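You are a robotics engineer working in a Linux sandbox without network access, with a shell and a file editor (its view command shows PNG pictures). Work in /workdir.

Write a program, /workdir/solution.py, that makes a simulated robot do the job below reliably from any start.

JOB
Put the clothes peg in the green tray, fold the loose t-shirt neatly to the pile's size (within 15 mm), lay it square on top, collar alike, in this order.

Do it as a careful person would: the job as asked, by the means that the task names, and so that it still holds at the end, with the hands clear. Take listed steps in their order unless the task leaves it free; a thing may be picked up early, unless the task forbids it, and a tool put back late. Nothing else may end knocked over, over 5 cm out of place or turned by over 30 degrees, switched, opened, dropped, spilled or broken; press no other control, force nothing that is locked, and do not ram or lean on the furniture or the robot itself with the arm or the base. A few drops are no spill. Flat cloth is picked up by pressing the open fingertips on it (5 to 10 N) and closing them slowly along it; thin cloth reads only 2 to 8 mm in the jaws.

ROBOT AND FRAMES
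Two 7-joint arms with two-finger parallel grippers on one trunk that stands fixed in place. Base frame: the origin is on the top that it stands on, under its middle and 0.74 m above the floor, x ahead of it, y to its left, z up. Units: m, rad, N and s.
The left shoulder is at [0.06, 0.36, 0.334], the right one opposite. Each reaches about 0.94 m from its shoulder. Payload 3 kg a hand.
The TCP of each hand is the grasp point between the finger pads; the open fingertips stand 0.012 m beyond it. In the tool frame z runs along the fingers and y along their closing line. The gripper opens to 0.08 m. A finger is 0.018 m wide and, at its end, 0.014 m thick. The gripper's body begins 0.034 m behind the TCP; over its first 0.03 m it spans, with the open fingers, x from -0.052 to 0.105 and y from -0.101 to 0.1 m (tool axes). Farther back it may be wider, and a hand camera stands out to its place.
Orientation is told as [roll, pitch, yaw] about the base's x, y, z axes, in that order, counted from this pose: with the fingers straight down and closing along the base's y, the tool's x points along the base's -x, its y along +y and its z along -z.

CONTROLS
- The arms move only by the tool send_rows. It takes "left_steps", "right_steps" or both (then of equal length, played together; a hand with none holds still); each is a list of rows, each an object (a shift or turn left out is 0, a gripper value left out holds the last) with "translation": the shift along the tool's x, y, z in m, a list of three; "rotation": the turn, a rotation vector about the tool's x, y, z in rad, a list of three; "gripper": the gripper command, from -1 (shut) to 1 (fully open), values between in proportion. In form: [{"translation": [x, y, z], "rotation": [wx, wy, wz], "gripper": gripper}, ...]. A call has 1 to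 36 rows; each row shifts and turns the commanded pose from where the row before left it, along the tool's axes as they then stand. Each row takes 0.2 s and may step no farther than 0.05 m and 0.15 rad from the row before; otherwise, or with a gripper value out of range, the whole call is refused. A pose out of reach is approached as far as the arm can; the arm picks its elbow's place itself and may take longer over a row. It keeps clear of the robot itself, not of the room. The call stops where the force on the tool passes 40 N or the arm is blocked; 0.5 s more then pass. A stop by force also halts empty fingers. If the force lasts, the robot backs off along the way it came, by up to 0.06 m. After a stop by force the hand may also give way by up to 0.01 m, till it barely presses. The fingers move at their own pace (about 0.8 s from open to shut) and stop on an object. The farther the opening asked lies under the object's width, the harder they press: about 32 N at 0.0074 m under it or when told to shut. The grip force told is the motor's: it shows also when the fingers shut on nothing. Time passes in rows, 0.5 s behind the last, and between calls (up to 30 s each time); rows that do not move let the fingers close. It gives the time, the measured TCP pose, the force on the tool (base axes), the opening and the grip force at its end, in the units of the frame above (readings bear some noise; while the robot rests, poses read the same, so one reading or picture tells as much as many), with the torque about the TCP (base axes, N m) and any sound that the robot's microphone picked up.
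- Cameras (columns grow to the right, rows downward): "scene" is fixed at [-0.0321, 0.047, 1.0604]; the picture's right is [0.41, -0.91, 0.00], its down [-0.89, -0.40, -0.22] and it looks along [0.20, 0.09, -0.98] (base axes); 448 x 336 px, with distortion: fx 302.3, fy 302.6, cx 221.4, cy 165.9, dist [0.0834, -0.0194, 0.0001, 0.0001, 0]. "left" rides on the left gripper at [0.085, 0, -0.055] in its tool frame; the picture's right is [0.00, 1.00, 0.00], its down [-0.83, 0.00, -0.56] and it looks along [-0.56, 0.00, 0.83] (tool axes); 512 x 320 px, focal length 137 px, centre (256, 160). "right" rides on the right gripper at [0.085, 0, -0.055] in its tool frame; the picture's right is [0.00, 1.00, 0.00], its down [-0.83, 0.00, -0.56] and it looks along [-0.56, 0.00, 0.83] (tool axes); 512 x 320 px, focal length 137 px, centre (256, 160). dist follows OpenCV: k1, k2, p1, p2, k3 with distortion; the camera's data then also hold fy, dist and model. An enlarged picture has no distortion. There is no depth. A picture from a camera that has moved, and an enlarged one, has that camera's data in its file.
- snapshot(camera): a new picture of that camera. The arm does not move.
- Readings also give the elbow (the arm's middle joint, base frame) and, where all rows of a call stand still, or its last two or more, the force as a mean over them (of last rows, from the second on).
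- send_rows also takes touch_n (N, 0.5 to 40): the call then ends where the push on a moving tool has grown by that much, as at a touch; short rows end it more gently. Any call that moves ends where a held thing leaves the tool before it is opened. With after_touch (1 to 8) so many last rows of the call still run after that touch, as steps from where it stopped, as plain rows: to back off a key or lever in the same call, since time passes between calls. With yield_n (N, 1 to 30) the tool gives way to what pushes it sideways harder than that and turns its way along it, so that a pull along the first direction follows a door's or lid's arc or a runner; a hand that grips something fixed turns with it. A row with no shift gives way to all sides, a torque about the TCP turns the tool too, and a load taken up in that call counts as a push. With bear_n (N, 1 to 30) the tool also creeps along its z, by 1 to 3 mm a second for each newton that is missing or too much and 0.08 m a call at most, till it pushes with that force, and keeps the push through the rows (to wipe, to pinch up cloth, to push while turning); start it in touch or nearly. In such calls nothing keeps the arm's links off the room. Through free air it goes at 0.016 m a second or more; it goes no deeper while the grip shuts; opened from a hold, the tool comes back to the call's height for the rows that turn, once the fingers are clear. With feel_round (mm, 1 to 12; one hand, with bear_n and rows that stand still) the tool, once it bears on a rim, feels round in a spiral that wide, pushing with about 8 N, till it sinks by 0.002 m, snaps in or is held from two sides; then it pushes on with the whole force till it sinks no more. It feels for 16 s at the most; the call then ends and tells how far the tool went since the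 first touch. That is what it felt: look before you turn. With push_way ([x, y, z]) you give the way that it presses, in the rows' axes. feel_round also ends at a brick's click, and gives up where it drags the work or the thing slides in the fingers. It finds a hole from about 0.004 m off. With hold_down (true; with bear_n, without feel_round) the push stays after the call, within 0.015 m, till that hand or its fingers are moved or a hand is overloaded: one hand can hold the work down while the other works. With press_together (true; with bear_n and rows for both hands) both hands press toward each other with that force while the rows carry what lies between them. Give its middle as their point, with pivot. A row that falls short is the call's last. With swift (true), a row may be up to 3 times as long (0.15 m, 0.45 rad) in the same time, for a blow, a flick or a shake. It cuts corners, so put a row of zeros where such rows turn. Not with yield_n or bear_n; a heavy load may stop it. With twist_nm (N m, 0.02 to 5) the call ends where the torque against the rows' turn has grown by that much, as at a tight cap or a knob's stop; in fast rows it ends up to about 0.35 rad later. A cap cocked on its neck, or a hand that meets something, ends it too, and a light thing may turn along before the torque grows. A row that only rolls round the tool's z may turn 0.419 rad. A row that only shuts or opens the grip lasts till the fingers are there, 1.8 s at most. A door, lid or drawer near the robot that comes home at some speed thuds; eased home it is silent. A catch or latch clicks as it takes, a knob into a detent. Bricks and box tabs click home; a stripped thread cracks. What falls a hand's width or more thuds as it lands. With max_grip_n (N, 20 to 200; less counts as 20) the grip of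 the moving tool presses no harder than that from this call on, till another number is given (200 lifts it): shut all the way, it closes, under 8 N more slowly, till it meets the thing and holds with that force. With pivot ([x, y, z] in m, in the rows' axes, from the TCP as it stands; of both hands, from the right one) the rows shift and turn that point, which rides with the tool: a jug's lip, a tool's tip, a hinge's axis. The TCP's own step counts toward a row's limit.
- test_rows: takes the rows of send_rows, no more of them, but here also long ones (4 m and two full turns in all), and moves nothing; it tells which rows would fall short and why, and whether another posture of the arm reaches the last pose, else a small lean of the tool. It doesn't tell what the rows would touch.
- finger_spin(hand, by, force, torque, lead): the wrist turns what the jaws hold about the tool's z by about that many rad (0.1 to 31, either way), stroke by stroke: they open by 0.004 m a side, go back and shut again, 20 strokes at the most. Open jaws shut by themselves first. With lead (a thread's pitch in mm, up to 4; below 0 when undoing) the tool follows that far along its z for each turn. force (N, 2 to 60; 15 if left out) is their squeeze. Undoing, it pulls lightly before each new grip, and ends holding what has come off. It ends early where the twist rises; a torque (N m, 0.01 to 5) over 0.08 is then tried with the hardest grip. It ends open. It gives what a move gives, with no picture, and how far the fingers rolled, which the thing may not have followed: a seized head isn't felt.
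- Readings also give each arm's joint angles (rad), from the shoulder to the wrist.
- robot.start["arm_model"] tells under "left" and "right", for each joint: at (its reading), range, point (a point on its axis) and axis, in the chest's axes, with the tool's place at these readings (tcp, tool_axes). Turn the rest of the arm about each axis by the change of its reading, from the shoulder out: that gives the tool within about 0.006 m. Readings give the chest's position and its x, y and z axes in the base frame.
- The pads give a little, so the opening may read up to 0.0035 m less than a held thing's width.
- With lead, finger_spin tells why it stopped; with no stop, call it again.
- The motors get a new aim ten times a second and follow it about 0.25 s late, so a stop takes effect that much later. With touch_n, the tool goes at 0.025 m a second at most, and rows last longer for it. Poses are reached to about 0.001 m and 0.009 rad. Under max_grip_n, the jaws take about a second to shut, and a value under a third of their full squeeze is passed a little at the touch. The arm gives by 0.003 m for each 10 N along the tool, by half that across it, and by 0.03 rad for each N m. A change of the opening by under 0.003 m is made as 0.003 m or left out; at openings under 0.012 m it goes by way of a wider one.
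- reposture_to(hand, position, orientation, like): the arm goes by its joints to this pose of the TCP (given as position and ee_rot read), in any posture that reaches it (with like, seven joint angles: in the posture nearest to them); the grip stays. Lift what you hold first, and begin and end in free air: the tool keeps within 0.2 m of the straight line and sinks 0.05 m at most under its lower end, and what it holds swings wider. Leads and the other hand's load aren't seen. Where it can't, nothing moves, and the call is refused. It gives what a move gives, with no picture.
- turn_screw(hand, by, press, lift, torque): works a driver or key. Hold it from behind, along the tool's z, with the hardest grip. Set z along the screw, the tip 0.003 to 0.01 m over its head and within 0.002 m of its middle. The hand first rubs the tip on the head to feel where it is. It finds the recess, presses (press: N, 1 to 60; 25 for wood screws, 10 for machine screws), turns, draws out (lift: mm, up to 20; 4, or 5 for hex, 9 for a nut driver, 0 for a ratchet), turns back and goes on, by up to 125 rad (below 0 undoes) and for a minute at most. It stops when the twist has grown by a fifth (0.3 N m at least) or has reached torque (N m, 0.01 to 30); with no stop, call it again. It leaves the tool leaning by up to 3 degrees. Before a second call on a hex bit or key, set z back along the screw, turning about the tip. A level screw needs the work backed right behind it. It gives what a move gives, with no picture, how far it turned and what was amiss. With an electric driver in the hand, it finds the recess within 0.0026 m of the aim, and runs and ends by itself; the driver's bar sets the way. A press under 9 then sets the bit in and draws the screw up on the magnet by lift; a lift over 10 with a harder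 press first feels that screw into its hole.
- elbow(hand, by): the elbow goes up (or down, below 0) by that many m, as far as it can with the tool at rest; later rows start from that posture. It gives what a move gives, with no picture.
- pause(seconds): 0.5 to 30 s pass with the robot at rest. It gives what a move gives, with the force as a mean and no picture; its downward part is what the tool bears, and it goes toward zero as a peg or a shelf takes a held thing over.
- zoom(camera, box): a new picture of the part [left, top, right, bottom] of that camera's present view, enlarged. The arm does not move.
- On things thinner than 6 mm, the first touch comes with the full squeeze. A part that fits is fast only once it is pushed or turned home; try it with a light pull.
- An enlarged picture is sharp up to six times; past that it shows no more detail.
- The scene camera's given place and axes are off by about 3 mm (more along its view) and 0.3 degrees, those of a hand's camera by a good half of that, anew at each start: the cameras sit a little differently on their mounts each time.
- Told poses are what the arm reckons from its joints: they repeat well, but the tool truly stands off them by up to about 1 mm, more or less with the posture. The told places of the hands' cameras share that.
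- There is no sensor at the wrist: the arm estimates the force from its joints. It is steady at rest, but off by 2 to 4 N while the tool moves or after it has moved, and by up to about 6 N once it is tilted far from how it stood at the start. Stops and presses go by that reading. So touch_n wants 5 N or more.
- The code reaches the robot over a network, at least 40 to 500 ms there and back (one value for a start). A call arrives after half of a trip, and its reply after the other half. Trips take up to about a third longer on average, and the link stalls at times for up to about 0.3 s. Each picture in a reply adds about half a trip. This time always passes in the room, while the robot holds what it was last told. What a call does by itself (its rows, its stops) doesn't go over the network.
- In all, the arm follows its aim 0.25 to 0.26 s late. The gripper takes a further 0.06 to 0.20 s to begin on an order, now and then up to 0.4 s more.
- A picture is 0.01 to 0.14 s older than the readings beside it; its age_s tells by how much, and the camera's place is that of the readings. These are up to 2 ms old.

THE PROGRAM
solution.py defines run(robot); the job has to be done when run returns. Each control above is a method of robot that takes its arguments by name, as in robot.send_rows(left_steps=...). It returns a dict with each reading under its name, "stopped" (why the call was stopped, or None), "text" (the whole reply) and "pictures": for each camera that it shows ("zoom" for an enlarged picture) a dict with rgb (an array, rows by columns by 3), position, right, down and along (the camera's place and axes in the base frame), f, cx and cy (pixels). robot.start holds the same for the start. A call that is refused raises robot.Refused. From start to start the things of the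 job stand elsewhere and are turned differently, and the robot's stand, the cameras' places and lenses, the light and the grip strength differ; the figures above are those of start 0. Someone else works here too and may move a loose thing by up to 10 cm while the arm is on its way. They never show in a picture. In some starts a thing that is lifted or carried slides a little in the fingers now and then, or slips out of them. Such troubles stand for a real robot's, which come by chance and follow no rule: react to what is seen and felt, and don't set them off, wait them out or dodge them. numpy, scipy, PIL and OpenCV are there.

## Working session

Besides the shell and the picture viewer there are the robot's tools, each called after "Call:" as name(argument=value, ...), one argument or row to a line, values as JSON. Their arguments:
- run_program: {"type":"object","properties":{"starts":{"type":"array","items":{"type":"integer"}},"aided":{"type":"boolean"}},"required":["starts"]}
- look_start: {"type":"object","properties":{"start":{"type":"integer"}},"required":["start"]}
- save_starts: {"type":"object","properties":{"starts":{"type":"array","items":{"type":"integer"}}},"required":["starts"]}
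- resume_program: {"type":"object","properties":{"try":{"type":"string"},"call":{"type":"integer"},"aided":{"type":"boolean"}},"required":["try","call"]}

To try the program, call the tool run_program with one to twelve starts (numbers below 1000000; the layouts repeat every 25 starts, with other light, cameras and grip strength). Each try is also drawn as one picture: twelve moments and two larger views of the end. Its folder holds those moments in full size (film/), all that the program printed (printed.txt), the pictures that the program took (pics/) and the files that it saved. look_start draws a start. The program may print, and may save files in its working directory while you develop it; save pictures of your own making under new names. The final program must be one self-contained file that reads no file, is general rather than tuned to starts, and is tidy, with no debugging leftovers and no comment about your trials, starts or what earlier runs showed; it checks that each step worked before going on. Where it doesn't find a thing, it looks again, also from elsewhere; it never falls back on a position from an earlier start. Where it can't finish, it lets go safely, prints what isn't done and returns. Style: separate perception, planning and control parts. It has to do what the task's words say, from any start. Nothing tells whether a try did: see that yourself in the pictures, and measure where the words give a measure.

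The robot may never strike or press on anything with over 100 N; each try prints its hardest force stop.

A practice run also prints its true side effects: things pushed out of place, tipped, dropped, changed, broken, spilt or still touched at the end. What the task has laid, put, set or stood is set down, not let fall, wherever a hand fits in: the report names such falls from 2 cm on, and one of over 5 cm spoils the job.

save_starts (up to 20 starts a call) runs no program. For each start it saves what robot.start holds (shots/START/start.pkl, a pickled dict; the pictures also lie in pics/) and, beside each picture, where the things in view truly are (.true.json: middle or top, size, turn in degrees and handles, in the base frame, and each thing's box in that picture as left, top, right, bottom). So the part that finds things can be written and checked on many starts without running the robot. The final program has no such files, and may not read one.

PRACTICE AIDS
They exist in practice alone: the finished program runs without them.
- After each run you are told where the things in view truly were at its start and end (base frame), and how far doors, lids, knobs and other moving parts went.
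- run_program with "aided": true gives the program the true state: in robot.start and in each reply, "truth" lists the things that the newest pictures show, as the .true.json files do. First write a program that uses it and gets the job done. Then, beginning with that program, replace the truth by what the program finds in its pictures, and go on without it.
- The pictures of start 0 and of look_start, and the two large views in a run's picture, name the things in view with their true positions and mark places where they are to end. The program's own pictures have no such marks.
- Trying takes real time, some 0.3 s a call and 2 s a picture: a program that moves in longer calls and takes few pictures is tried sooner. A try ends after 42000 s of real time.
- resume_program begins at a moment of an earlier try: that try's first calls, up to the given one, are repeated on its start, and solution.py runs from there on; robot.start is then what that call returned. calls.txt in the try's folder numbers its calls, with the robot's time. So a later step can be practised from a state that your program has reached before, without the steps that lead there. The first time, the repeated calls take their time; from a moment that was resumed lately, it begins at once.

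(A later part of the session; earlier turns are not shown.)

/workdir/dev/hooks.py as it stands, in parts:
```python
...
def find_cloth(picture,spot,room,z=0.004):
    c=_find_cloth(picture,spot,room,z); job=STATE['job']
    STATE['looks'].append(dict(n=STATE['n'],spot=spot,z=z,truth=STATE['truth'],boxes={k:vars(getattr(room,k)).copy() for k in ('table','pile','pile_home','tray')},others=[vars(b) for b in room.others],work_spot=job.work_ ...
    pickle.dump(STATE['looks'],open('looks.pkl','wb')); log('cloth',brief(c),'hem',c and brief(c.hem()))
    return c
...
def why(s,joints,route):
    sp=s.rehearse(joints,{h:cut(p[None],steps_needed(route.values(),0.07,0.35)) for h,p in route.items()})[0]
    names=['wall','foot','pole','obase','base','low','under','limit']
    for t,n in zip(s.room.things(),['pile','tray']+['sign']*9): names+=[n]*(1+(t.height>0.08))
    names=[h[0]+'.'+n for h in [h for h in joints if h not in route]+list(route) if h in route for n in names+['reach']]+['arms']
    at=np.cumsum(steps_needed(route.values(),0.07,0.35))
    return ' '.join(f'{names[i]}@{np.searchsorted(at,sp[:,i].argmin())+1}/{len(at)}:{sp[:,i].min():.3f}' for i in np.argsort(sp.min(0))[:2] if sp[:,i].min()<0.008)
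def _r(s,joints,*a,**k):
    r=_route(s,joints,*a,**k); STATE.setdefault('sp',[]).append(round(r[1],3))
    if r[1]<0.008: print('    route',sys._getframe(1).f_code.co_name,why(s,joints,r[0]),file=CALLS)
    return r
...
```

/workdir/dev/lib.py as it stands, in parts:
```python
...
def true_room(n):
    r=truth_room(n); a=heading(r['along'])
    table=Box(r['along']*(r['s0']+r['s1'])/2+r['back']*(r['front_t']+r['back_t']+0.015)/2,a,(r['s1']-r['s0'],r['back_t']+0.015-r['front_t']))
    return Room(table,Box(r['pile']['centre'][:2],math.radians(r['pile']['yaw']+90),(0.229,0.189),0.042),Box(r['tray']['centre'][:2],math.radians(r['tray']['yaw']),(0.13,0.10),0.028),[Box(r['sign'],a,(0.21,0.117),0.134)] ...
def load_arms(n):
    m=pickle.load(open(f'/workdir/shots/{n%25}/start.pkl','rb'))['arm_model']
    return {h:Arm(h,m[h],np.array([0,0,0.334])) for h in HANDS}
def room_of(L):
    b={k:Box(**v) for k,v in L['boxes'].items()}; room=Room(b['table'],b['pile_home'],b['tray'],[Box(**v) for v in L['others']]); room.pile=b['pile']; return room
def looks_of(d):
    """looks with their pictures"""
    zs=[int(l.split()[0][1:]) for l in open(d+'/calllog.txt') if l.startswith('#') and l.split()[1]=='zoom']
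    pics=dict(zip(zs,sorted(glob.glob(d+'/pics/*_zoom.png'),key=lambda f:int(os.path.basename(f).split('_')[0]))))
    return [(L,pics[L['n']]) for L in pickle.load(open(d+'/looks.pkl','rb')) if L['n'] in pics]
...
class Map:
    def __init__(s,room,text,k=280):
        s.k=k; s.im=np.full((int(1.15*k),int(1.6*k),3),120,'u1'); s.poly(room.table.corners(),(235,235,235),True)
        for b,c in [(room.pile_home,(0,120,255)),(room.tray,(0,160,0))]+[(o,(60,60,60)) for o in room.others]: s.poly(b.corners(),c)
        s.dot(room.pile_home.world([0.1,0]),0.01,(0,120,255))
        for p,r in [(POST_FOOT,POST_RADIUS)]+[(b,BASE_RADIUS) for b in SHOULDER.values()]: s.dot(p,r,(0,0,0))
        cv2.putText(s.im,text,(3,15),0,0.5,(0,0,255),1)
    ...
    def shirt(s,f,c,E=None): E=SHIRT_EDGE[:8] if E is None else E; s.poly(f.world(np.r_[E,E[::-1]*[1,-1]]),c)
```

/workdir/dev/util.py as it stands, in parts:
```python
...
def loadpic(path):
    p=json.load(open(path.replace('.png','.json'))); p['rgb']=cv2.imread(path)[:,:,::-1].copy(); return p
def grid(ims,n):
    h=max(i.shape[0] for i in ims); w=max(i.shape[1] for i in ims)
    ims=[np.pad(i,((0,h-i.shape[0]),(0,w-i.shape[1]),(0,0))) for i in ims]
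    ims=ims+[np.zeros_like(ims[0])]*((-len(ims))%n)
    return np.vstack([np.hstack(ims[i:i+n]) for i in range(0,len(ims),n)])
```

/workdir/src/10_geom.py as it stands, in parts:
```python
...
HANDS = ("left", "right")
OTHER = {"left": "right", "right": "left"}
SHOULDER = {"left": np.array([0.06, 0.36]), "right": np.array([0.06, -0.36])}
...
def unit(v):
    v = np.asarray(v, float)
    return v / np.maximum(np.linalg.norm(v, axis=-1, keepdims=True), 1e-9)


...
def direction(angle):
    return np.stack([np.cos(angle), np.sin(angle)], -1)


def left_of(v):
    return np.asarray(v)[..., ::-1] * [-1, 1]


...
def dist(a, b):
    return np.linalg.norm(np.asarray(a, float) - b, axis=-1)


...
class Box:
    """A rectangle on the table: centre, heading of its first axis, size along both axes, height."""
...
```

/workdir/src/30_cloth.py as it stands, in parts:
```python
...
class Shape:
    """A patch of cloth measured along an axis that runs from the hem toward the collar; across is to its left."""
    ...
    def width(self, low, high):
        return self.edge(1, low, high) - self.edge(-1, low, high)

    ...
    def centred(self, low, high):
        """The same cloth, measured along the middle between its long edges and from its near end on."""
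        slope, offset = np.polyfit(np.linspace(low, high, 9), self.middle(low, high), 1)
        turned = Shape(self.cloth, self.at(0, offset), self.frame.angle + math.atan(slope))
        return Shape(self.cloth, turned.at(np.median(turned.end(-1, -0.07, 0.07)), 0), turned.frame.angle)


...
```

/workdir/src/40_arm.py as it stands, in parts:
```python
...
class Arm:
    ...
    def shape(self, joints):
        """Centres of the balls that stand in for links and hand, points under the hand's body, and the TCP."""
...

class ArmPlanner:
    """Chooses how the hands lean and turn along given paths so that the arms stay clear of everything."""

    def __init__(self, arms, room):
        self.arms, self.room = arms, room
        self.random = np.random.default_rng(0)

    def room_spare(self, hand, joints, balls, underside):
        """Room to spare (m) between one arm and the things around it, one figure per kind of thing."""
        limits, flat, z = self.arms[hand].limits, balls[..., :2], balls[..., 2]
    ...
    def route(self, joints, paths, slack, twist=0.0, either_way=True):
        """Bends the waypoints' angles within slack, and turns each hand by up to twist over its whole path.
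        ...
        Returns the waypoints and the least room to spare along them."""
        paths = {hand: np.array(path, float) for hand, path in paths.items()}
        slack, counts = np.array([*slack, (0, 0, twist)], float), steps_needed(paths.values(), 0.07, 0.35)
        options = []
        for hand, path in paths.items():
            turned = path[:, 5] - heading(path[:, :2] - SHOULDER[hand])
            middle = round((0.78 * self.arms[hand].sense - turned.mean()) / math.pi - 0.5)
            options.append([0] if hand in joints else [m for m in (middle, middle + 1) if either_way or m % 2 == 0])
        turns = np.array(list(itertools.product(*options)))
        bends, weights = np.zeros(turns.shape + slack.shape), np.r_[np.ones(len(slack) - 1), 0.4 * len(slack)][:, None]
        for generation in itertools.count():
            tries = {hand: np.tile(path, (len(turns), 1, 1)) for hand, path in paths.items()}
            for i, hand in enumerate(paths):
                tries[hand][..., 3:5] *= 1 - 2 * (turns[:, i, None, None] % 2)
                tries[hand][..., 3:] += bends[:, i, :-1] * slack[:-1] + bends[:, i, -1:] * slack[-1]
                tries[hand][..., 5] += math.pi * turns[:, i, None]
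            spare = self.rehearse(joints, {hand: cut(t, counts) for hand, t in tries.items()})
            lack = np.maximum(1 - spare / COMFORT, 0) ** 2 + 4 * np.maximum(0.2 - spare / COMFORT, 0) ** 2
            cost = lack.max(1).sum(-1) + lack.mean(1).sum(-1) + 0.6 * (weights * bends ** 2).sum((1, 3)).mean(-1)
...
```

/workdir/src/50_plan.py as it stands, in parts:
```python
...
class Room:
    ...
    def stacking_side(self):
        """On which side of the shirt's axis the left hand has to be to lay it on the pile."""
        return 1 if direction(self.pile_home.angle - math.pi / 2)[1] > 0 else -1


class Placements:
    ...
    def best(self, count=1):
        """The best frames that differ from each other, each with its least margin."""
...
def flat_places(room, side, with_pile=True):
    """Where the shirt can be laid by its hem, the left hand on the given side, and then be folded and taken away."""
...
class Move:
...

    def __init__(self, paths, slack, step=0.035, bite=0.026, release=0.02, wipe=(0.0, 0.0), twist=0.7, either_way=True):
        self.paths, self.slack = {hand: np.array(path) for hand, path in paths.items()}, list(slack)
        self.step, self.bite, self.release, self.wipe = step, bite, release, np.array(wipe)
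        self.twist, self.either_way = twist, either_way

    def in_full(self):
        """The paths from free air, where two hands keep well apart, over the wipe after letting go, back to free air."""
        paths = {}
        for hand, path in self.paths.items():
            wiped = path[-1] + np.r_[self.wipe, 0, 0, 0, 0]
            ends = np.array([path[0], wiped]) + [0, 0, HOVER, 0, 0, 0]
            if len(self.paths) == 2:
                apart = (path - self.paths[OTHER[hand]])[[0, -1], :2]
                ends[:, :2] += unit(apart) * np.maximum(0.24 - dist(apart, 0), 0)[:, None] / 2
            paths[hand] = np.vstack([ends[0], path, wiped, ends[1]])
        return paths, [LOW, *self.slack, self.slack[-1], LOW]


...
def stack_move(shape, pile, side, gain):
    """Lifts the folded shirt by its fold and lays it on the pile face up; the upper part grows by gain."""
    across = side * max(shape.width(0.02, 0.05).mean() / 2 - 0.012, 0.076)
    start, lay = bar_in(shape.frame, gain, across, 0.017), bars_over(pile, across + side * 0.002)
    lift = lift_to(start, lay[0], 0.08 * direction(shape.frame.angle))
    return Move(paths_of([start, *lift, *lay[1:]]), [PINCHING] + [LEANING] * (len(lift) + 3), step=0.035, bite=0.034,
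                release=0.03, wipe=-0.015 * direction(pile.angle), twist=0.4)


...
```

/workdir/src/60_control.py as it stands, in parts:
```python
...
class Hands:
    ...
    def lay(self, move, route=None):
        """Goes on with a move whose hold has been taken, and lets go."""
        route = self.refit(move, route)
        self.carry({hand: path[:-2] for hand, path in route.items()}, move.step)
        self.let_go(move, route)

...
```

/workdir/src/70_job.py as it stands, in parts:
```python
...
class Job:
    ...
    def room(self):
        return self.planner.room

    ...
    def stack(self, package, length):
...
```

```bash
cd /workdir; cat dev/hooks.py dev/x1.py dev/mk.sh dev/last.sh dev/fake.py dev/lib.py dev/st.py dev/all.sh; ls runs | tail -40; df -h /workdir
```

```text
# ---- dev hooks
import os, sys, time, pickle, traceback, copy
LOG=open('log.txt','w'); CALLS=open('calllog.txt','w'); T0=time.time(); STATE={'n':0,'truth':None,'looks':[]}
np.set_printoptions(precision=3,suppress=True,linewidth=200)
def startno(): return int(os.getcwd().split('start')[-1].split('_')[0])
def log(*a):
    for f in (LOG,CALLS): print(f"[{STATE['n']} {(time.time()-T0)/60:.0f}m]",*a,file=f,flush=True)
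def truth_of(r,name):
    return [t for t in (r.get('truth') or []) if isinstance(t,dict) and t.get('name')==name]
class LogRobot:
    def __init__(s,r): s.r=r; s.start=r.start; s.Refused=r.Refused; s.t=time.process_time()
    def __getattr__(s,name):
        def call(**k):
            t=time.time(); cpu=time.process_time()-s.t
            try: r=getattr(s.r,name)(**k)
            except s.r.Refused as e:
                log(f'{name} REFUSED {str(e)[:200]}'); s.t=time.process_time(); raise
            STATE['n']+=1; s.t=time.process_time(); n=len(k.get('left_steps') or k.get('right_steps') or [])
            w=lambda *a:print(*a,file=CALLS,flush=True)
            w(f'#{STATE["n"]} {name} {k.get("hand") or k.get("camera") or n} cpu {cpu:.1f} real {time.time()-t:.1f}s t={r.get("time_s")}')
            if r.get('stopped'): log('STOPPED',name,r['stopped'])
            if 'left_position' in r:
                for h in HANDS:
                    if h==k.get('hand') or h+'_steps' in k: w(f'    {h} p={r.get(h+"_position")} rot={r.get(h+"_ee_rot")} F={r.get(h+"_force")} w={r.get(h+"_gripper_width")} g={r.get(h+"_grasp_force")} J={r[h+"_joint angles"]}')
            extra=[l for l in r['text'].split('\n') if l and not l.startswith(('left_','right_','time_s','chest','left joints','right joints','taken','stops so far')) and 'times; it has' not in l]
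            if extra: w('    TEXT',' | '.join(extra)[:400])
            for c in truth_of(r,'orange t-shirt')[:1]:
                STATE['truth']=c
                if name=='zoom': w('    TRUTH',c)
            return r
        return call
def brief(x):
    if isinstance(x,Box): return f'Box({x.centre},{math.degrees(x.angle):.0f},{x.size})'
    if isinstance(x,Cloth): return f'Cloth({x.centre},area {x.size:.3f},print {x.shows_print},whole {x.whole})'
    if isinstance(x,Shape): return f'Shape({brief(x.frame)})'
    if isinstance(x,Corner): return f'Corner({x.point},{x.angle:.1f})'
    if isinstance(x,(list,tuple)): return '('+','.join(map(brief,x[:4]))+')'
    if isinstance(x,dict) or callable(x) or isinstance(x,(Job,Hands,Room)) or hasattr(x,'__next__'): return ''
    if isinstance(x,Move): return 'Move'
    return f'{x:.3f}' if isinstance(x,float) else str(x)
def traced(f,enter=True):
    def g(*a,**k):
        if enter: log('>',f.__name__,*map(brief,a))
        try: r=f(*a,**k)
        except Trouble as e: log('!',f.__name__,e); raise
        if r is not None or not enter: log('<',f.__name__,brief(r))
        return r
    return g
for _n in 'carry_peg slide_pile hang_and_spread spread_by lay_by_hem stack'.split(): setattr(Job,_n,traced(getattr(Job,_n)))
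for _n in 'see_pile peg_is_in_tray peg_in lay_flat'.split(): setattr(Job,_n,traced(getattr(Job,_n),False))
Hands.set_down=traced(Hands.set_down); parking_spot=traced(parking_spot,False)
_find_cloth=find_cloth
def find_cloth(picture,spot,room,z=0.004):
    c=_find_cloth(picture,spot,room,z); job=STATE['job']
    STATE['looks'].append(dict(n=STATE['n'],spot=spot,z=z,truth=STATE['truth'],boxes={k:vars(getattr(room,k)).copy() for k in ('table','pile','pile_home','tray')},others=[vars(b) for b in room.others],work_spot=job.work_spot,stage=sys._getframe(2).f_code.co_name))
    pickle.dump(STATE['looks'],open('looks.pkl','wb')); log('cloth',brief(c),'hem',c and brief(c.hem()))
    return c
_flat=lies_flat
def lies_flat(s,t):
    r=_flat(s,t); log('flat?',r,brief(s),'neck',np.array(s.neck()),'sides',np.array([[sd*s.edge(sd,*p).mean() for p in ((0.03,0.1),(0.1,0.2),(0.27,0.34))] for sd in (1,-1)]).ravel()); return r
_route=ArmPlanner.route; _choose=ArmPlanner.choose
def why(s,joints,route):
    sp=s.rehearse(joints,{h:cut(p[None],steps_needed(route.values(),0.07,0.35)) for h,p in route.items()})[0]
    names=['wall','foot','pole','obase','base','low','under','limit']
    for t,n in zip(s.room.things(),['pile','tray']+['sign']*9): names+=[n]*(1+(t.height>0.08))
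    names=[h[0]+'.'+n for h in [h for h in joints if h not in route]+list(route) if h in route for n in names+['reach']]+['arms']
    at=np.cumsum(steps_needed(route.values(),0.07,0.35))
    return ' '.join(f'{names[i]}@{np.searchsorted(at,sp[:,i].argmin())+1}/{len(at)}:{sp[:,i].min():.3f}' for i in np.argsort(sp.min(0))[:2] if sp[:,i].min()<0.008)
def _r(s,joints,*a,**k):
    r=_route(s,joints,*a,**k); STATE.setdefault('sp',[]).append(round(r[1],3))
    if r[1]<0.008: print('    route',sys._getframe(1).f_code.co_name,why(s,joints,r[0]),file=CALLS)
    return r
def _c(s,*a,**k):
    STATE['sp']=[]
    try: r=_choose(s,*a,**k)
    except Trouble: log('choose FAILED',STATE['sp']); raise
    log('choose',STATE['sp'][-6:],len(STATE['sp']),{h:(p[1,:2].round(3).tolist(),p[-2,:2].round(3).tolist()) for h,p in r[1].items()}); return r
ArmPlanner.route=_r; ArmPlanner.choose=_c
_shut=Hands.shut
def _s(s,hands):
    r=_shut(s,hands); log('shut',{h:s.opening(h) for h in hands}); return r
Hands.shut=_s
def restore(job,path,n):
    L=[l for l in pickle.load(open(path+'/looks.pkl','rb')) if l['n']<=n][-1]; b={k:Box(**v) for k,v in L['boxes'].items()}
    room=job.planner.room=Room(b['table'],b['pile_home'],b['tray'],[Box(**v) for v in L['others']]); room.pile=b['pile']
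    job.work_spot=L['work_spot']; job.shirt_spot=L['spot']; STATE['n']=n
def run(robot):
    if 'arm_model' not in robot.start: robot.start['arm_model']=pickle.load(open(f'/workdir/shots/{startno()%25}/start.pkl','rb'))['arm_model']
    robot=LogRobot(robot); job=STATE['job']=Job(robot)
    try: experiment(job)
    except (Trouble,robot.Refused) as e: log('GAVE UP',e); print('Not done',job.undone,e)
    except Exception: log(traceback.format_exc()); print('CRASH'); return
    job.finish(); log('END')
def experiment(job): job.do()
_move=Hands.move
def _m(s,paths,slack,**k):
    try: return _move(s,paths,slack,**k)
    except NoRoom:
        P={h:np.array([s.pose(h),*p]) for h,p in paths.items()}; c=steps_needed(P.values(),0.07,0.35)
        sp=s.planner.rehearse(s.joints(),{h:cut(p[None],c) for h,p in P.items()})[0]; log('NOROOM',sp.min(0),sp.argmin(0),P); raise
Hands.move=_m
_transit=ArmPlanner.transit
def _t(s,joints,goals,barred,least):
    r=_transit(s,joints,goals,barred,least)
    if r is None:
        log('TRANSIT',least,{h:s.arms[h].pose_at(q) for h,q in joints.items()},{h:s.arms[h].pose_at(q) for h,q in goals.items()},len(barred)); pickle.dump((joints,goals),open('transit.pkl','wb'))
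    return r
ArmPlanner.transit=_t
def measure(shape,tag):
    n=shape.neck(); mm=lambda a:(np.array(a)*1000).round().astype(int)
    log(tag,brief(shape),'neck',mm(n),'ends',mm(shape.end(-1,-0.07,0.07)[::2]),mm(shape.end(1,-0.07,0.07)[::2]),'edges',mm(shape.edge(1,0.02,n[0]-0.04)),mm(shape.edge(-1,0.02,n[0]-0.04)))
    t=STATE['truth']
    if t: log('  truth',mm(shape.frame.local(np.array(t['own_corners']+[t['neck']])[:,:2])).tolist(),'rect',mm(shape.frame.local(np.array(t['corners'])[:,:2])).tolist(),t['top_z'],t['lies_open'])
def on_pile(job,pile):
    pic=job.hands.look(pile.centre,0.18); t=STATE['truth']; mm=lambda a:(np.array(a)*1000).round().astype(int)
    if t: log('  final',mm(pile.local(np.array(t['own_corners']+[t['neck']])[:,:2])).tolist(),'rect',mm(pile.local(np.array(t['corners'])[:,:2])).tolist(),t['top_z'],t['lies_open'])
def peek(job,hand,spot,offset,z,yaw,r=0.08):
    p=pose(np.array(spot)+offset,z,yaw); job.hands.rise(); job.hands.go_to({OTHER[hand]:job.planner.park(OTHER[hand],np.array(spot)),hand:job.planner.arms[hand].posture(p)})
    return job.hands.picture(hand,np.array(spot),r)
def one_hand(shape,pile,gain):
    moves=[]
    for hand in sorted(HANDS,key=lambda h:dist(SHOULDER[h],pile.centre)):
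        yaw=shape.frame.angle+math.pi/2; end=yaw+wrap(pile.angle+math.pi-shape.frame.angle)
        stops=((0.13,0.29),(0.13,0.218),(0.01,0.125),(0.021-pile.size[0]/2,0.033))
        path=[pose(shape.at(gain,0),0.017,yaw),pose(shape.at(0.09,0),0.15,yaw),pose(shape.at(0.19,0),0.3,yaw)]+[pose(pile.world([a,0]),pile.height+z,end) for a,z in stops]
        moves.append(Move({hand:path},[PINCHING]+[(0.3,0.1,0.05)]*6,step=0.035,bite=0.034,release=0.03,wipe=-0.015*direction(pile.angle),twist=0.0))
    return moves
def experiment(job):
    restore(job,'/workdir/runs/044_start13',154)
    shape=Shape(job.see_shirt(0.2,0.014),(0.364,0.179),math.radians(52)).centred(0.04,0.17)
    pile=job.room.pile=Box((0.671,0.382),math.radians(154),(0.229,0.189),0.042)
    job.hands.handle(one_hand(shape,pile,0.014))
    on_pile(job,pile)
cd /workdir; cat src/[1-7]0_*.py dev/hooks.py $1 > solution.py
cd /workdir; d=$(ls runs | tail -1); date; W=${W:-230} sh dev/lg.sh runs/$d | grep -v 'C(\|END\|REFUSED'; python dev/zs.py $d "$@"
import os,sys,pickle,glob,traceback
sys.path.insert(0,'/workdir/dev')
start=int(sys.argv[1]); flip=len(sys.argv)>2
os.makedirs(f'/tmp/fake/999_start{start}',exist_ok=True); os.chdir(f'/tmp/fake/999_start{start}')
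exec(open('/workdir/solution.py').read())
from util import loadpic
from truthroom import truth_room
S=pickle.load(open(f'/workdir/shots/{start%25}/start.pkl','rb')); TR=truth_room(start)
arms={h:Arm(h,S['arm_model'][h],np.array([0,0,0.334])) for h in HANDS}
d=glob.glob(f'/workdir/runs/0[23][90]_start{200+start%25}')
real={f.split('/')[-1][:-4]:loadpic(f) for f in sorted(glob.glob(d[0]+'/pics/00*.png'))} if d else {}
queue=[real[k] for k in real if not k.startswith('000')][:6]
OUT=np.array([(0,0.159),(0.25,0.159),(0.25,0.2),(0.33,0.24),(0.385,0.15),(0.43,0.053),(0.422,0)]); OUT=np.r_[OUT,OUT[::-1]*[1,-1]].astype('f4')
M=np.array([(a,b) for a in np.arange(0,0.44,0.004) for b in np.arange(-0.24,0.241,0.004) if cv2.pointPolygonTest(OUT,(a,b),False)>=0])
class R:
    class Refused(Exception): pass
    def __init__(s):
        s.q={h:np.array(S[h+'_joint angles']) for h in arms}; s.w={h:0.08 for h in arms}; s.held={}; s.trail={}
        a=heading(TR['along']); s.table=Box(TR['along']*(TR['s0']+TR['s1'])/2+TR['back']*(TR['front_t']+TR['back_t'])/2,a,(TR['s1']-TR['s0'],TR['back_t']-TR['front_t']))
        s.pile=Box(TR['pile']['centre'][:2],math.radians(TR['pile']['yaw']+90),(0.229,0.189),0.042); s.home=s.pile.centre.copy()
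        s.tray=Box(TR['tray']['centre'][:2],math.radians(TR['tray']['yaw']),(0.13,0.10),0.028); s.sign=Box(TR['sign'],a,(0.21,0.117),0.134)
        s.peg=Box(TR['peg']['centre'][:2],math.radians(TR['peg']['yaw']),PEG_SIZE,0.014)
        c=np.array(TR['heap']['centre'][:2]); tip=np.array(TR['heap']['own_corners'][3][:2]); s.sign1=(1 if flip else -1)*(1 if s.pile.centre[1]>0 else 1)
        g=dist(M,(0.33,0.24*s.sign1)); rnd=np.random.default_rng(0); u=unit(c-tip)
        s.W=np.where((g<0.08)[:,None],tip+g[:,None]*direction(heading(u)+rnd.uniform(-.7,.7,len(g))),c+0.01*u+0.095*np.sqrt(rnd.random((len(g),1)))*direction(rnd.uniform(0,7,len(g))))
        s.up=False; s.z=0.003; s.start={**S,**s.rep()}
        if real: s.start['pictures']={k:real['000_'+k] for k in ('scene','left','right')}
    def tcp(s,h): return arms[h].forward(s.q[h])[2:]
    def rep(s):
        r=dict(text='',stopped=None)
        for h in arms:
            p,A=s.tcp(h); r[h+'_position']=p.round(4); r[h+'_ee_rot']=Rotation.from_matrix(A@FINGERS_DOWN).as_euler('xyz').round(3); r[h+'_joint angles']=s.q[h].round(3); r[h+'_force']=[0,0,0]
            r[h+'_gripper_width']=0.004 if h in s.held else s.w[h]; r[h+'_grasp_force']=30*(s.w[h]<0.003)
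        return r
    def release(s):
        hs=list(s.held); T={h:np.array(s.trail[h]) for h in hs}; top=max(t[:,2].max() for t in T.values()); t0=T[hs[0]]
        if s.held[hs[0]]=='peg': s.peg=Box(t0[-1,:2],s.tray.angle,PEG_SIZE,0.014)
        elif len(hs)==2:
            a,b=[T[h][-1,:2] for h in hs]; a0,b0=[T[h][0,:2] for h in hs]; e=unit(b-a); n=left_of(e); n=n*np.sign(n@(t0[-5,:2]-a))
            if top>0.28 and t0[-1,2]<0.05:
                ma,mb=[M[s.held[h]] for h in hs]; me=unit(mb-ma); mn=left_of(me); off=(M-ma)@mn; sg=np.sign(off.mean()); off=off*sg
                s.W=(a+b)/2+((M-(ma+mb)/2)@me)[:,None]*e+np.where(off<-0.025,-off,off)[:,None]*n; s.up=sg*(left_of(e)@n)<0; s.z=0.003
            elif top>0.28: s.W=(s.W-(a0+b0)/2)@turn_2d(heading(b-a)-heading(b0-a0)).T+(a+b)/2-0.012*n; s.z=0.06
            else:
                m=(a+a0)/2; n=left_of(unit((b+b0)/2-m)); n=n*np.sign(n@(a0-a)); o=(s.W-m)@n; s.W=s.W-2*np.maximum(o,0)[:,None]*n
        else: s.W=t0[-1,:2]+(s.W-s.W.mean(0))*0.4
        s.held={}
    def send_rows(s,**k):
        for i in range(len(k.get('left_steps') or k['right_steps'])):
            for h in arms:
                if h+'_steps' not in k: continue
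                row=k[h+'_steps'][i]; p0,A=s.tcp(h)
                assert np.linalg.norm(row.get('rotation',[0]))<=0.15 and np.linalg.norm(row.get('translation',[0]))<=0.05
                p=p0+A@np.array(row.get('translation',[0,0,0])); s.q[h]=arms[h].follow(s.q[h],p,A@Rotation.from_rotvec(row.get('rotation',[0,0,0])).as_matrix())
                if h in s.held: s.trail[h].append(p)
                if p[2]<0.03 and s.w[h]>0.06 and s.pile.gap(p[:2])<0.009:
                    sh=(p-p0)[:2]*min(1,(0.009-s.pile.gap(p[:2]))/max(1e-6,dist(p,p0))); s.pile.centre=s.pile.centre+sh; s.W=s.W+sh*(s.z>0.05)
                if 'gripper' in row:
                    assert -1<=row['gripper']<=1
                    s.w[h]=(row['gripper']+1)*0.04
                    if s.w[h]>0.01 and h in s.held and p[2]<0.12 and dist(p,s.trail[h][0])>0.01: s.release()
                    elif s.w[h]<0.003 and h not in s.held:
                        if dist(p[:2],s.peg.centre)<0.012: s.held[h]='peg'
                        elif dist(s.W,p[:2]).min()<0.01: s.held[h]=int(np.argmin(dist(s.W,p[:2])-0.1*dist(M,(0.22,0))))
                        s.trail[h]=[p]
        if len(s.held)==1:
            (h,i),=s.held.items()
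            if i!='peg' and s.trail[h][-1][2]>0.15 and h+'_steps' in k:
                p=s.trail[h][-1]; e=unit(p[:2]-s.trail[h][-3][:2]); g=dist(M,M[i]); L=g.max()
                s.W=p[:2]-np.maximum(g-0.23,0)[:,None]*e+np.minimum(0.06,L-g)[:,None]*np.sin(M[:,:1]*900+M[:,1:]*700)*left_of(e)
        return s.rep()
    def reposture_to(s,hand,position,orientation,like): s.q[hand]=np.array(like); return s.rep()
    def render(s,camera,box):
        p,A=s.tcp(camera); k=min(512/(box[2]-box[0]),320/(box[3]-box[1]))
        pic=dict(position=p+A@[0.085,0,-0.055],right=A@[0,1,0],down=A@unit([-0.83,0,-0.56]),along=A@unit([-0.56,0,0.83]),f=137*k,cx=(256-box[0])*k,cy=(160-box[1])*k)
        im=np.full((int((box[3]-box[1])*k),int((box[2]-box[0])*k),3),70,'u1'); pic['rgb']=im
        def px(P):
            r=P-pic['position']; z=np.maximum(r@pic['along'],0.02); return np.c_[pic['cx']+pic['f']*(r@pic['right'])/z,pic['cy']+pic['f']*(r@pic['down'])/z].round().astype('i4')
        def prism(c,z0,z1,col): cv2.fillConvexPoly(im,cv2.convexHull(px(np.vstack([np.insert(c,2,z,axis=1) for z in (z0,z1)]))),col)
        yy,xx=np.mgrid[:im.shape[0],:im.shape[1]]; ray=pic['along']+(xx-pic['cx'])[...,None]/pic['f']*pic['right']+(yy-pic['cy'])[...,None]/pic['f']*pic['down']
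        im[s.table.gap(pic['position'][:2]+ray[...,:2]*(pic['position'][2]/np.maximum(-ray[...,2],1e-3))[...,None])<0]=190
        prism(s.tray.corners(),0.02,0.028,(50,110,60)); 
        if 'peg' not in s.held.values(): prism(s.peg.corners(),0.004,0.014,(190,150,110))
        prism(s.pile.world(np.array([(-.114,.094),(.09,.094),(.114,.05),(.114,-.05),(.09,-.094),(-.114,-.094)])),0.015,0.025,(200,100,40))
        rad=max(1,int(round(0.003*pic['f']/pic['position'][2])))
        for q in px(np.insert(s.W,2,s.z,axis=1)): cv2.circle(im,tuple(map(int,q)),rad,(200,100,40),-1)
        if s.up:
            for q in px(np.insert(s.W[dist(M,(0.28,0))<0.03],2,s.z,axis=1)): cv2.circle(im,tuple(map(int,q)),rad,(230,230,230),-1)
        return pic
    def snapshot(s,camera): return dict(text='',pictures={camera:queue.pop(0) if queue else s.render(camera,[0,0,512,320])})
    def zoom(s,camera,box):
        pic=s.render(camera,box); cv2.imwrite(f'{STATE["n"]+1:03d}.png',pic['rgb'][:,:,::-1]); return dict(text='',pictures={'zoom':pic})
r=R(); Survey.other_things=lambda *a:[r.sign]; run(r)
b=box_around(r.W,r.pile.angle); print(start,'calls',STATE['n'],'cpu %.0f'%time.process_time(),'pile off %.3f'%dist(r.pile.centre,r.home),'shirt',r.pile.local(b.centre),b.size,'peg',r.tray.gap(r.peg.centre)<0)
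import sys,time,glob,os; sys.path.insert(0,'/workdir/dev')
exec(''.join(open(f).read() for f in sorted(glob.glob('/workdir/src/[1-7]0_*.py'))))
from util import topview,loadpic,grid,pickle,json
from truthroom import truth_room
np.set_printoptions(precision=3,suppress=True,linewidth=200)
def true_room(n):
    r=truth_room(n); a=heading(r['along'])
    table=Box(r['along']*(r['s0']+r['s1'])/2+r['back']*(r['front_t']+r['back_t']+0.015)/2,a,(r['s1']-r['s0'],r['back_t']+0.015-r['front_t']))
    return Room(table,Box(r['pile']['centre'][:2],math.radians(r['pile']['yaw']+90),(0.229,0.189),0.042),Box(r['tray']['centre'][:2],math.radians(r['tray']['yaw']),(0.13,0.10),0.028),[Box(r['sign'],a,(0.21,0.117),0.134)])
def load_arms(n):
    m=pickle.load(open(f'/workdir/shots/{n%25}/start.pkl','rb'))['arm_model']
    return {h:Arm(h,m[h],np.array([0,0,0.334])) for h in HANDS}
def room_of(L):
    b={k:Box(**v) for k,v in L['boxes'].items()}; room=Room(b['table'],b['pile_home'],b['tray'],[Box(**v) for v in L['others']]); room.pile=b['pile']; return room
def looks_of(d):
    """looks with their pictures"""
    zs=[int(l.split()[0][1:]) for l in open(d+'/calllog.txt') if l.startswith('#') and l.split()[1]=='zoom']
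    pics=dict(zip(zs,sorted(glob.glob(d+'/pics/*_zoom.png'),key=lambda f:int(os.path.basename(f).split('_')[0]))))
    return [(L,pics[L['n']]) for L in pickle.load(open(d+'/looks.pkl','rb')) if L['n'] in pics]
def tile(L,f,half=0.33,N=220,mark=None,centre=None,text=''):
    p=loadpic(f); c=find_cloth(p,L['spot'],room_of(L),L['z']); cx,cy=centre if centre is not None else c.centre; res=2*half/N
    im=np.ascontiguousarray(topview(p,cx-half,cx+half,cy-half,cy+half,res,L['z'])[:N,:N,::-1]); px=lambda q:(int((cy+half-q[1])/res),int((cx+half-q[0])/res))
    t=L['truth']
    if t:
        for q,col in zip(t['own_corners']+[t['neck']],[(255,0,0)]*2+[(0,160,0)]*2+[(255,0,255)]): cv2.circle(im,px(q),3,col,-1)
    if mark: mark(im,px,c)
    cv2.putText(im,f"{f.split('start')[1].split('/')[0]}:{L['n']} {text}",(2,12),0,0.45,(0,0,0),1); return im
class Map:
    def __init__(s,room,text,k=280):
        s.k=k; s.im=np.full((int(1.15*k),int(1.6*k),3),120,'u1'); s.poly(room.table.corners(),(235,235,235),True)
        for b,c in [(room.pile_home,(0,120,255)),(room.tray,(0,160,0))]+[(o,(60,60,60)) for o in room.others]: s.poly(b.corners(),c)
        s.dot(room.pile_home.world([0.1,0]),0.01,(0,120,255))
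        for p,r in [(POST_FOOT,POST_RADIUS)]+[(b,BASE_RADIUS) for b in SHOULDER.values()]: s.dot(p,r,(0,0,0))
        cv2.putText(s.im,text,(3,15),0,0.5,(0,0,255),1)
    def px(s,p): p=np.asarray(p); return np.stack([(0.8-p[...,1])*s.k,(1.0-p[...,0])*s.k],-1).round().astype('i4')
    def poly(s,p,c,fill=False): cv2.fillPoly(s.im,[s.px(p)],c) if fill else cv2.polylines(s.im,[s.px(p)],True,c,1)
    def dot(s,p,r,c): cv2.circle(s.im,tuple(map(int,s.px(p))),max(1,int(r*s.k)),c,-1)
    def shirt(s,f,c,E=None): E=SHIRT_EDGE[:8] if E is None else E; s.poly(f.world(np.r_[E,E[::-1]*[1,-1]]),c)
from lib import *
from multiprocessing import Pool
def one(n):
    room=true_room(n); P=ArmPlanner(load_arms(n),room); side=room.stacking_side(); home=room.pile; M=Map(room,str(n))
    for x in np.arange(0.2,0.75,0.05):
        for y in np.arange(-0.65,0.55,0.05):
            room.pile=moved(home,(x,y))
            if dist((x,y),home.centre)>0.4 or room.fixed_gap(area_points(room.pile)).min()<0 or room.table.gap(room.pile.centre)>-0.1: continue
            m=Move(paths_of(bars_over(room.pile,side*0.082)),[LEANING]*4,wipe=-0.015*direction(home.angle)); paths,slack=m.in_full()
            sp=P.route({}, {h:p[1:] for h,p in paths.items()},slack[1:],0.4)[1]
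            M.dot((x,y),0.012,(0,200,0) if sp>0.01 else (0,200,200) if sp>-0.005 else (0,0,200))
    room.pile=home
    M.shirt(flat_places(room,side,False).best()[0][0],(255,0,0)); M.shirt(spread_places(room,False).best()[0][0],(255,0,255),SPREAD_EDGE[:7])
    M.poly(moved(home,parking_spot(room,no_cloth)).corners(),(0,200,255))
    return M.im
cv2.imwrite('a.png',grid(Pool(2).map(one,[1,21,24,5,13,6]),3))
cd /workdir/dev; export OMP_NUM_THREADS=1 OPENBLAS_NUM_THREADS=1
for n in ${L:-0 1 2 3 4 5 6 7 8 9 10 11 12 13 14 15 16 17 18 19 20 21 23 24}; do echo $n; done | xargs -P2 -I{} sh -c "timeout ${T:-90} python fake.py {} $1 2>&1 | tr '\n' ' ' | cut -c1-230; echo"
029_start210
029_start211
030_start212
030_start213
030_start214
030_start215
030_start216
030_start217
030_start218
030_start219
030_start220
030_start221
030_start223
030_start224
031_start0
031_start10
031_start11
031_start12
031_start13
031_start14
031_start17
031_start19
031_start2
031_start4
031_start6
031_start8
032_start13
033_start13
034_start13
035_start13
036_start13
037_start13
038_start13
039_start13
040_start13
041_start13
042_start13
043_start13
044_start13
045_start13
Filesystem      Size  Used Avail Use% Mounted on
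/dev/vda        252G  1.7G   80G   2% /
```

```bash
cd /workdir/dev; cat > m1.py <<'E'
from lib import *
ims=[]
for n in range(25):
    try: room=true_room(n)
    except Exception as e: print(n,e); continue
    M=Map(room,str(n),200); side=room.stacking_side()
    M.shirt(flat_places(room,side,False).best()[0][0],(255,0,0))
    ims.append(M.im)
cv2.imwrite('a.png',grid(ims,5))
E
python m1.py; cat truthroom.py lg.sh zs.py
```

```text
import json, numpy as np
def truth_room(s):
    t=json.load(open(f'/workdir/shots/{s%25}/pics/000_scene.true.json'))['things']
    for c in ('left','right'):
        t+=json.load(open(f'/workdir/shots/{s%25}/pics/000_{c}.true.json'))['things']
    g=lambda n:[x for x in t if x['name']==n and 'centre' in x]
    pile=max(g('folded orange t-shirt'),key=lambda x:x['centre'][2])
    if s%25==5: sign=dict(centre=[-0.015,0.63,0],yaw=90)
    elif s%25==15: sign=None
    else: sign=g('price sign')[0]
    if sign is None: sign=g('price sign')[0] if g('price sign') else dict(centre=[0.833,-0.326,0],yaw=-45)
    a=np.radians(sign['yaw']); along=np.array([np.cos(a),np.sin(a)]); back=np.array([-along[1],along[0]])
    c=np.array(sign['centre'][:2])
    return dict(along=along,back=back,front_t=c@back-0.635,back_t=c@back+0.12,s0=c@along+0.36-1.45,s1=c@along+0.36,
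        sign=c,pile=pile,tray=g('green tray')[0],peg=g('clothes peg')[0],heap=g('orange t-shirt')[0])
if __name__=='__main__':
    for s in range(25):
        r=truth_room(s); f=lambda x:np.round([np.array(x['centre'][:2])@r['along'],np.array(x['centre'][:2])@r['back']],2)
        print(s,r['along'].round(2),'front %.3f back %.3f'%(r['front_t'],r['back_t']),'pile',f(r['pile']),round(r['pile']['yaw']-np.degrees(np.arctan2(*r['along'][::-1]))),'tray',f(r['tray']),'heap',f(r['heap']))
# compact log: sh lg.sh dir [from-line-pattern]
grep -v 'peg_in\|slide_pile\|set_down\|carry_peg\|peg_is_in_tray True' $1/log.txt | awk '{k=$0; sub(/^\[[0-9]+ [0-9]+m\] /,"",k); if(k==p){c++} else {if(c)print "   x"c+1; c=0; print} p=k}' | sed 's/it found no way there; nothing moved//; s/the commanded pose.*//; s/,whole True//; s/ hem None//; s/cloth Cloth/C/; s/> hang_and_spread.*/> HANG/; s/> lay_by_hem.*/> HEM/; s/> spread_by.*/> SPREAD/; s/< hang_and_spread.*//; s/left/L/g; s/right/R/g; s/  */ /g; s/0\././g' | tr -d "'" | grep -v '^\[[0-9]* [0-9]*m\] *$' | cut -c1-${W:-140}
# zs.py dir [idx...]: zoom pictures side by side
import sys,glob,cv2,numpy as np,os
fs=sorted(glob.glob('/workdir/runs/'+sys.argv[1]+'/pics/*_zoom.png')); fs=[fs[int(i)] for i in sys.argv[2:]] or fs
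H=int(os.environ.get('H',300)); ims=[cv2.imread(f) for f in fs]
ims=[cv2.resize(i,(H*8//5,H),interpolation=cv2.INTER_AREA) for i in ims]; C=int(os.environ.get("C",3)); C=min(C,len(ims)); ims+=[ims[0]*0]*(-len(ims)%C); cv2.imwrite("/workdir/dev/a.png",np.vstack([np.hstack(ims[i:i+C]) for i in range(0,len(ims),C)]))
```

View /workdir/dev/a.png

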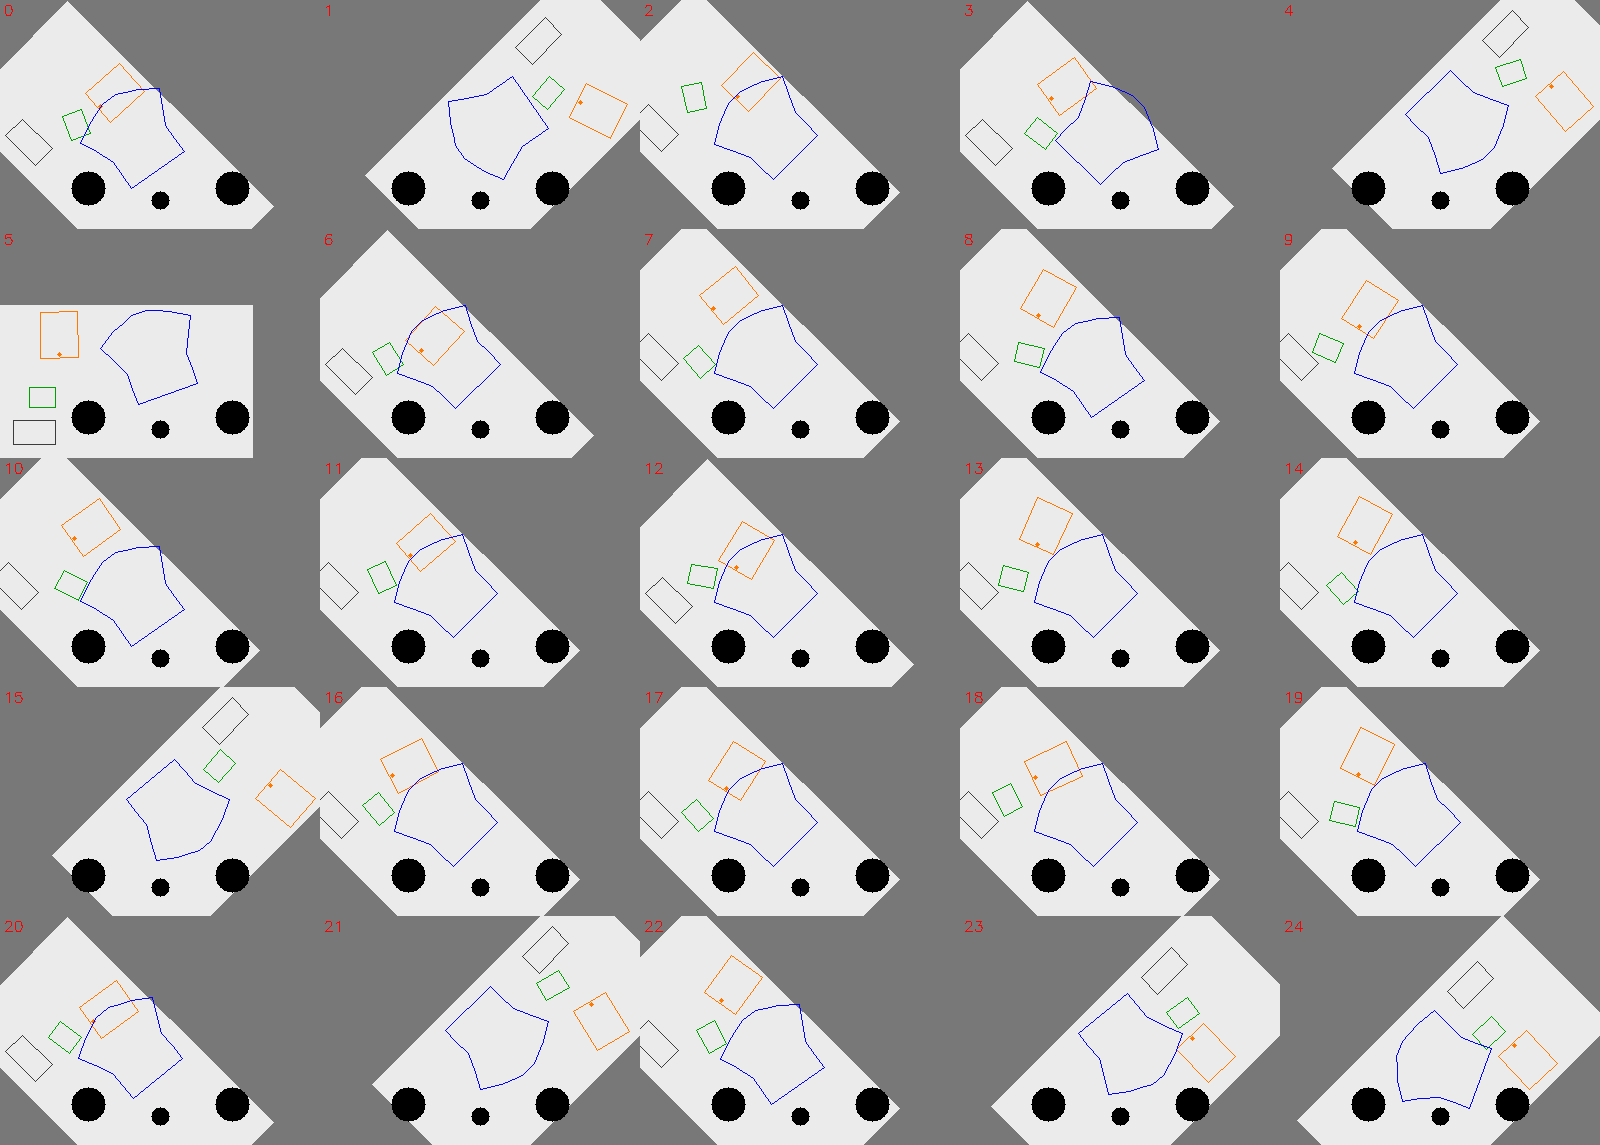

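```bash
cd /workdir; python - <<'E'
import re
p='src/50_plan.py'; s=open(p).read()
s=s.replace('''    def __init__(self, paths, slack, step=0.035, bite=0.026, release=0.02, wipe=(0.0, 0.0), twist=0.7, either_way=True):
        self.paths, self.slack = {hand: np.array(path) for hand, path in paths.items()}, list(slack)
        self.step, self.bite, self.release, self.wipe = step, bite, release, np.array(wipe)
''','''    def __init__(self, paths, slack, step=0.035, bite=0.026, release=0.02, wipe=(0.0, 0.0), twist=0.7, either_way=True):
        self.paths, self.slack = {hand: np.array(path) for hand, path in paths.items()}, list(slack)
        self.step, self.bite, self.release, self.wipe = step, bite, release, np.broadcast_to(wipe, (2, 2))
''')
s=s.replace("wiped = path[-1] + np.r_[self.wipe, 0, 0, 0, 0]","wiped = path[-1] + np.r_[self.wipe[HANDS.index(hand)], 0, 0, 0, 0]")
s=s.replace("release=0.03, wipe=-0.015 * direction(pile.angle), twist=0.4)","release=0.03, wipe=np.outer((0.012, -0.012), direction(lay[-1][3])), twist=0.4)")
open(p,'w').write(s)
E
cd dev; cat > t.py <<'E'
from lib import *
exec(open('/workdir/dev/hooks.py').read().split('def why')[1].split('def _r(')[0].join(['def why','']))
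LL=looks_of('/workdir/runs/044_start13')
for L,f in LL: print(L['n'],f)
L,f=[x for x in LL if x[0]['n']<=154][-1]
room=room_of(L); c=find_cloth(loadpic(f),L['spot'],room,0.014); shape=Shape(c,(0.364,0.179),math.radians(52)).centred(0.04,0.17)
print(vars(room.pile_home), shape.width(0.02,0.05))
P=ArmPlanner(load_arms(13),room)
for ctr in ((0.671,0.382),(0.66,0.37)):
  room.pile=Box(ctr,math.radians(154),(0.229,0.189),0.042)
  for i in range(3):
    m=stack_move(shape,room.pile,room.stacking_side(),0.016); paths,slack=m.in_full(); t=time.time()
    r,sp=P.route({},paths,slack,m.twist); print(sp,why(P,{},r),time.time()-t)
print(r)
E
python t.py
```

```text
107 /workdir/runs/044_start13/pics/134_zoom.png
122 /workdir/runs/044_start13/pics/152_zoom.png
137 /workdir/runs/044_start13/pics/169_zoom.png
154 /workdir/runs/044_start13/pics/188_zoom.png
{'centre': array([0.661, 0.373]), 'angle': 2.7190367745991715, 'size': array([0.227, 0.187]), 'height': 0.042} [0.189 0.189 0.189 0.189 0.188 0.188 0.187 0.187 0.186]
-0.0011065852508769201 r.reach@9/11:-0.001 arms@1/11:0.006 1.507840633392334
-0.006899683399826658 arms@1/11:-0.007 l.limit@1/11:-0.004 1.46470308303833
-0.009877528996779777 arms@1/11:-0.010 r.reach@9/11:-0.001 1.4481308460235596
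0.009208164330019957  1.1232917308807373
-0.006871537142897118 arms@1/11:-0.007 l.limit@1/11:-0.003 1.4545989036560059
0.008292388284643269  0.7476334571838379
{'left': array([[ 0.28 ,  0.267,  0.132, -0.032,  0.511, -0.491],
       [ 0.31 ,  0.243,  0.017,  0.   ,  0.266, -0.395],
       [ 0.36 ,  0.306,  0.179, -0.023,  0.228, -0.442],
       [ 0.389,  0.349,  0.342,  0.021,  0.187, -0.323],
       [ 0.447,  0.416,  0.342, -0.134,  0.099, -0.728],
       [ 0.514,  0.468,  0.342, -0.096,  0.038, -1.304],
       [ 0.58 ,  0.502,  0.342,  0.008,  0.155, -1.816],
       [ 0.58 ,  0.502,  0.26 ,  0.004,  0.104, -1.814],
       [ 0.688,  0.45 ,  0.167, -0.004,  0.039, -1.761],
       [ 0.781,  0.405,  0.075, -0.032, -0.092, -1.73 ],
       [ 0.786,  0.415,  0.075, -0.112, -0.038, -1.806],
       [ 0.802,  0.448,  0.19 , -0.207,  0.112, -1.923]]), 'right': array([[ 0.468,  0.117,  0.132, -0.441,  0.051,  2.249],
       [ 0.438,  0.141,  0.017,  0.   , -0.246,  2.376],
       [ 0.488,  0.204,  0.179, -0.237, -0.584,  2.468],
       [ 0.519,  0.246,  0.342, -0.178, -0.515,  2.331],
       [ 0.52 ,  0.266,  0.342, -0.123, -0.541,  1.834],
       [ 0.513,  0.3  ,  0.342, -0.03 , -0.65 ,  1.421],
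       [ 0.506,  0.351,  0.342, -0.041, -0.679,  1.009],
       [ 0.506,  0.351,  0.26 , -0.283, -0.695,  0.989],
       [ 0.614,  0.299,  0.167, -0.333, -0.647,  0.931],
       [ 0.707,  0.254,  0.075, -0.216, -0.656,  0.958],
       [ 0.702,  0.243,  0.075, -0.137, -0.7  ,  0.983],
       [ 0.686,  0.21 ,  0.19 , -0.064, -0.7  ,  1.026]])}
```

```bash
cd /workdir; python - <<'E'
p='src/40_arm.py'; s=open(p).read()
s=s.replace('''class ArmPlanner:
''','''def likely_lean(hand, paths):
    """A first guess at the roll and pitch by which a hand reaches far out or close in, and avoids the other one."""
    path = paths[hand]
    out = path[:, :2] - SHOULDER[hand]
    lean = unit(out) * np.interp(dist(out, 0), (0.18, 0.33, 0.74, 0.9), (-0.55, 0, 0, 0.75))[:, None]
    if len(paths) == 2:
        across = paths[OTHER[hand]][:, :2] - path[:, :2]
        lean += unit(across) * np.interp(dist(across, 0), (0.1, 0.22), (0.3, 0))[:, None]
    ahead = direction(path[:, 5])
    return np.stack([(lean * left_of(ahead)).sum(-1), -(lean * ahead).sum(-1)], -1)


class ArmPlanner:
''')
s=s.replace('''        turns = np.array(list(itertools.product(*options)))
        bends, weights = np.zeros(turns.shape + slack.shape), np.r_[np.ones(len(slack) - 1), 0.4 * len(slack)][:, None]
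''','''        turns = np.repeat(list(itertools.product(*options)), 2, axis=0)
        bends, weights = np.zeros(turns.shape + slack.shape), np.r_[np.ones(len(slack) - 1), 0.4 * len(slack)][:, None]
        for i, hand in enumerate(paths):
            guess = (likely_lean(hand, paths) - paths[hand][:, 3:5]) / np.maximum(slack[:-1, :2], 1e-3) * (slack[:-1, :2] > 0)
            bends[::2, i, :-1, :2] = np.clip(guess, -1, 1) * (1 - 2 * (turns[::2, i, None, None] % 2))
''')
open(p,'w').write(s)
E
cd dev; python t.py | head -6
```

```text
107 /workdir/runs/044_start13/pics/134_zoom.png
122 /workdir/runs/044_start13/pics/152_zoom.png
137 /workdir/runs/044_start13/pics/169_zoom.png
154 /workdir/runs/044_start13/pics/188_zoom.png
{'centre': array([0.661, 0.373]), 'angle': 2.7190367745991715, 'size': array([0.227, 0.187]), 'height': 0.042} [0.189 0.189 0.189 0.189 0.188 0.188 0.187 0.187 0.186]
0.0046348184833122676 arms@1/11:0.005 1.4490952491760254
```

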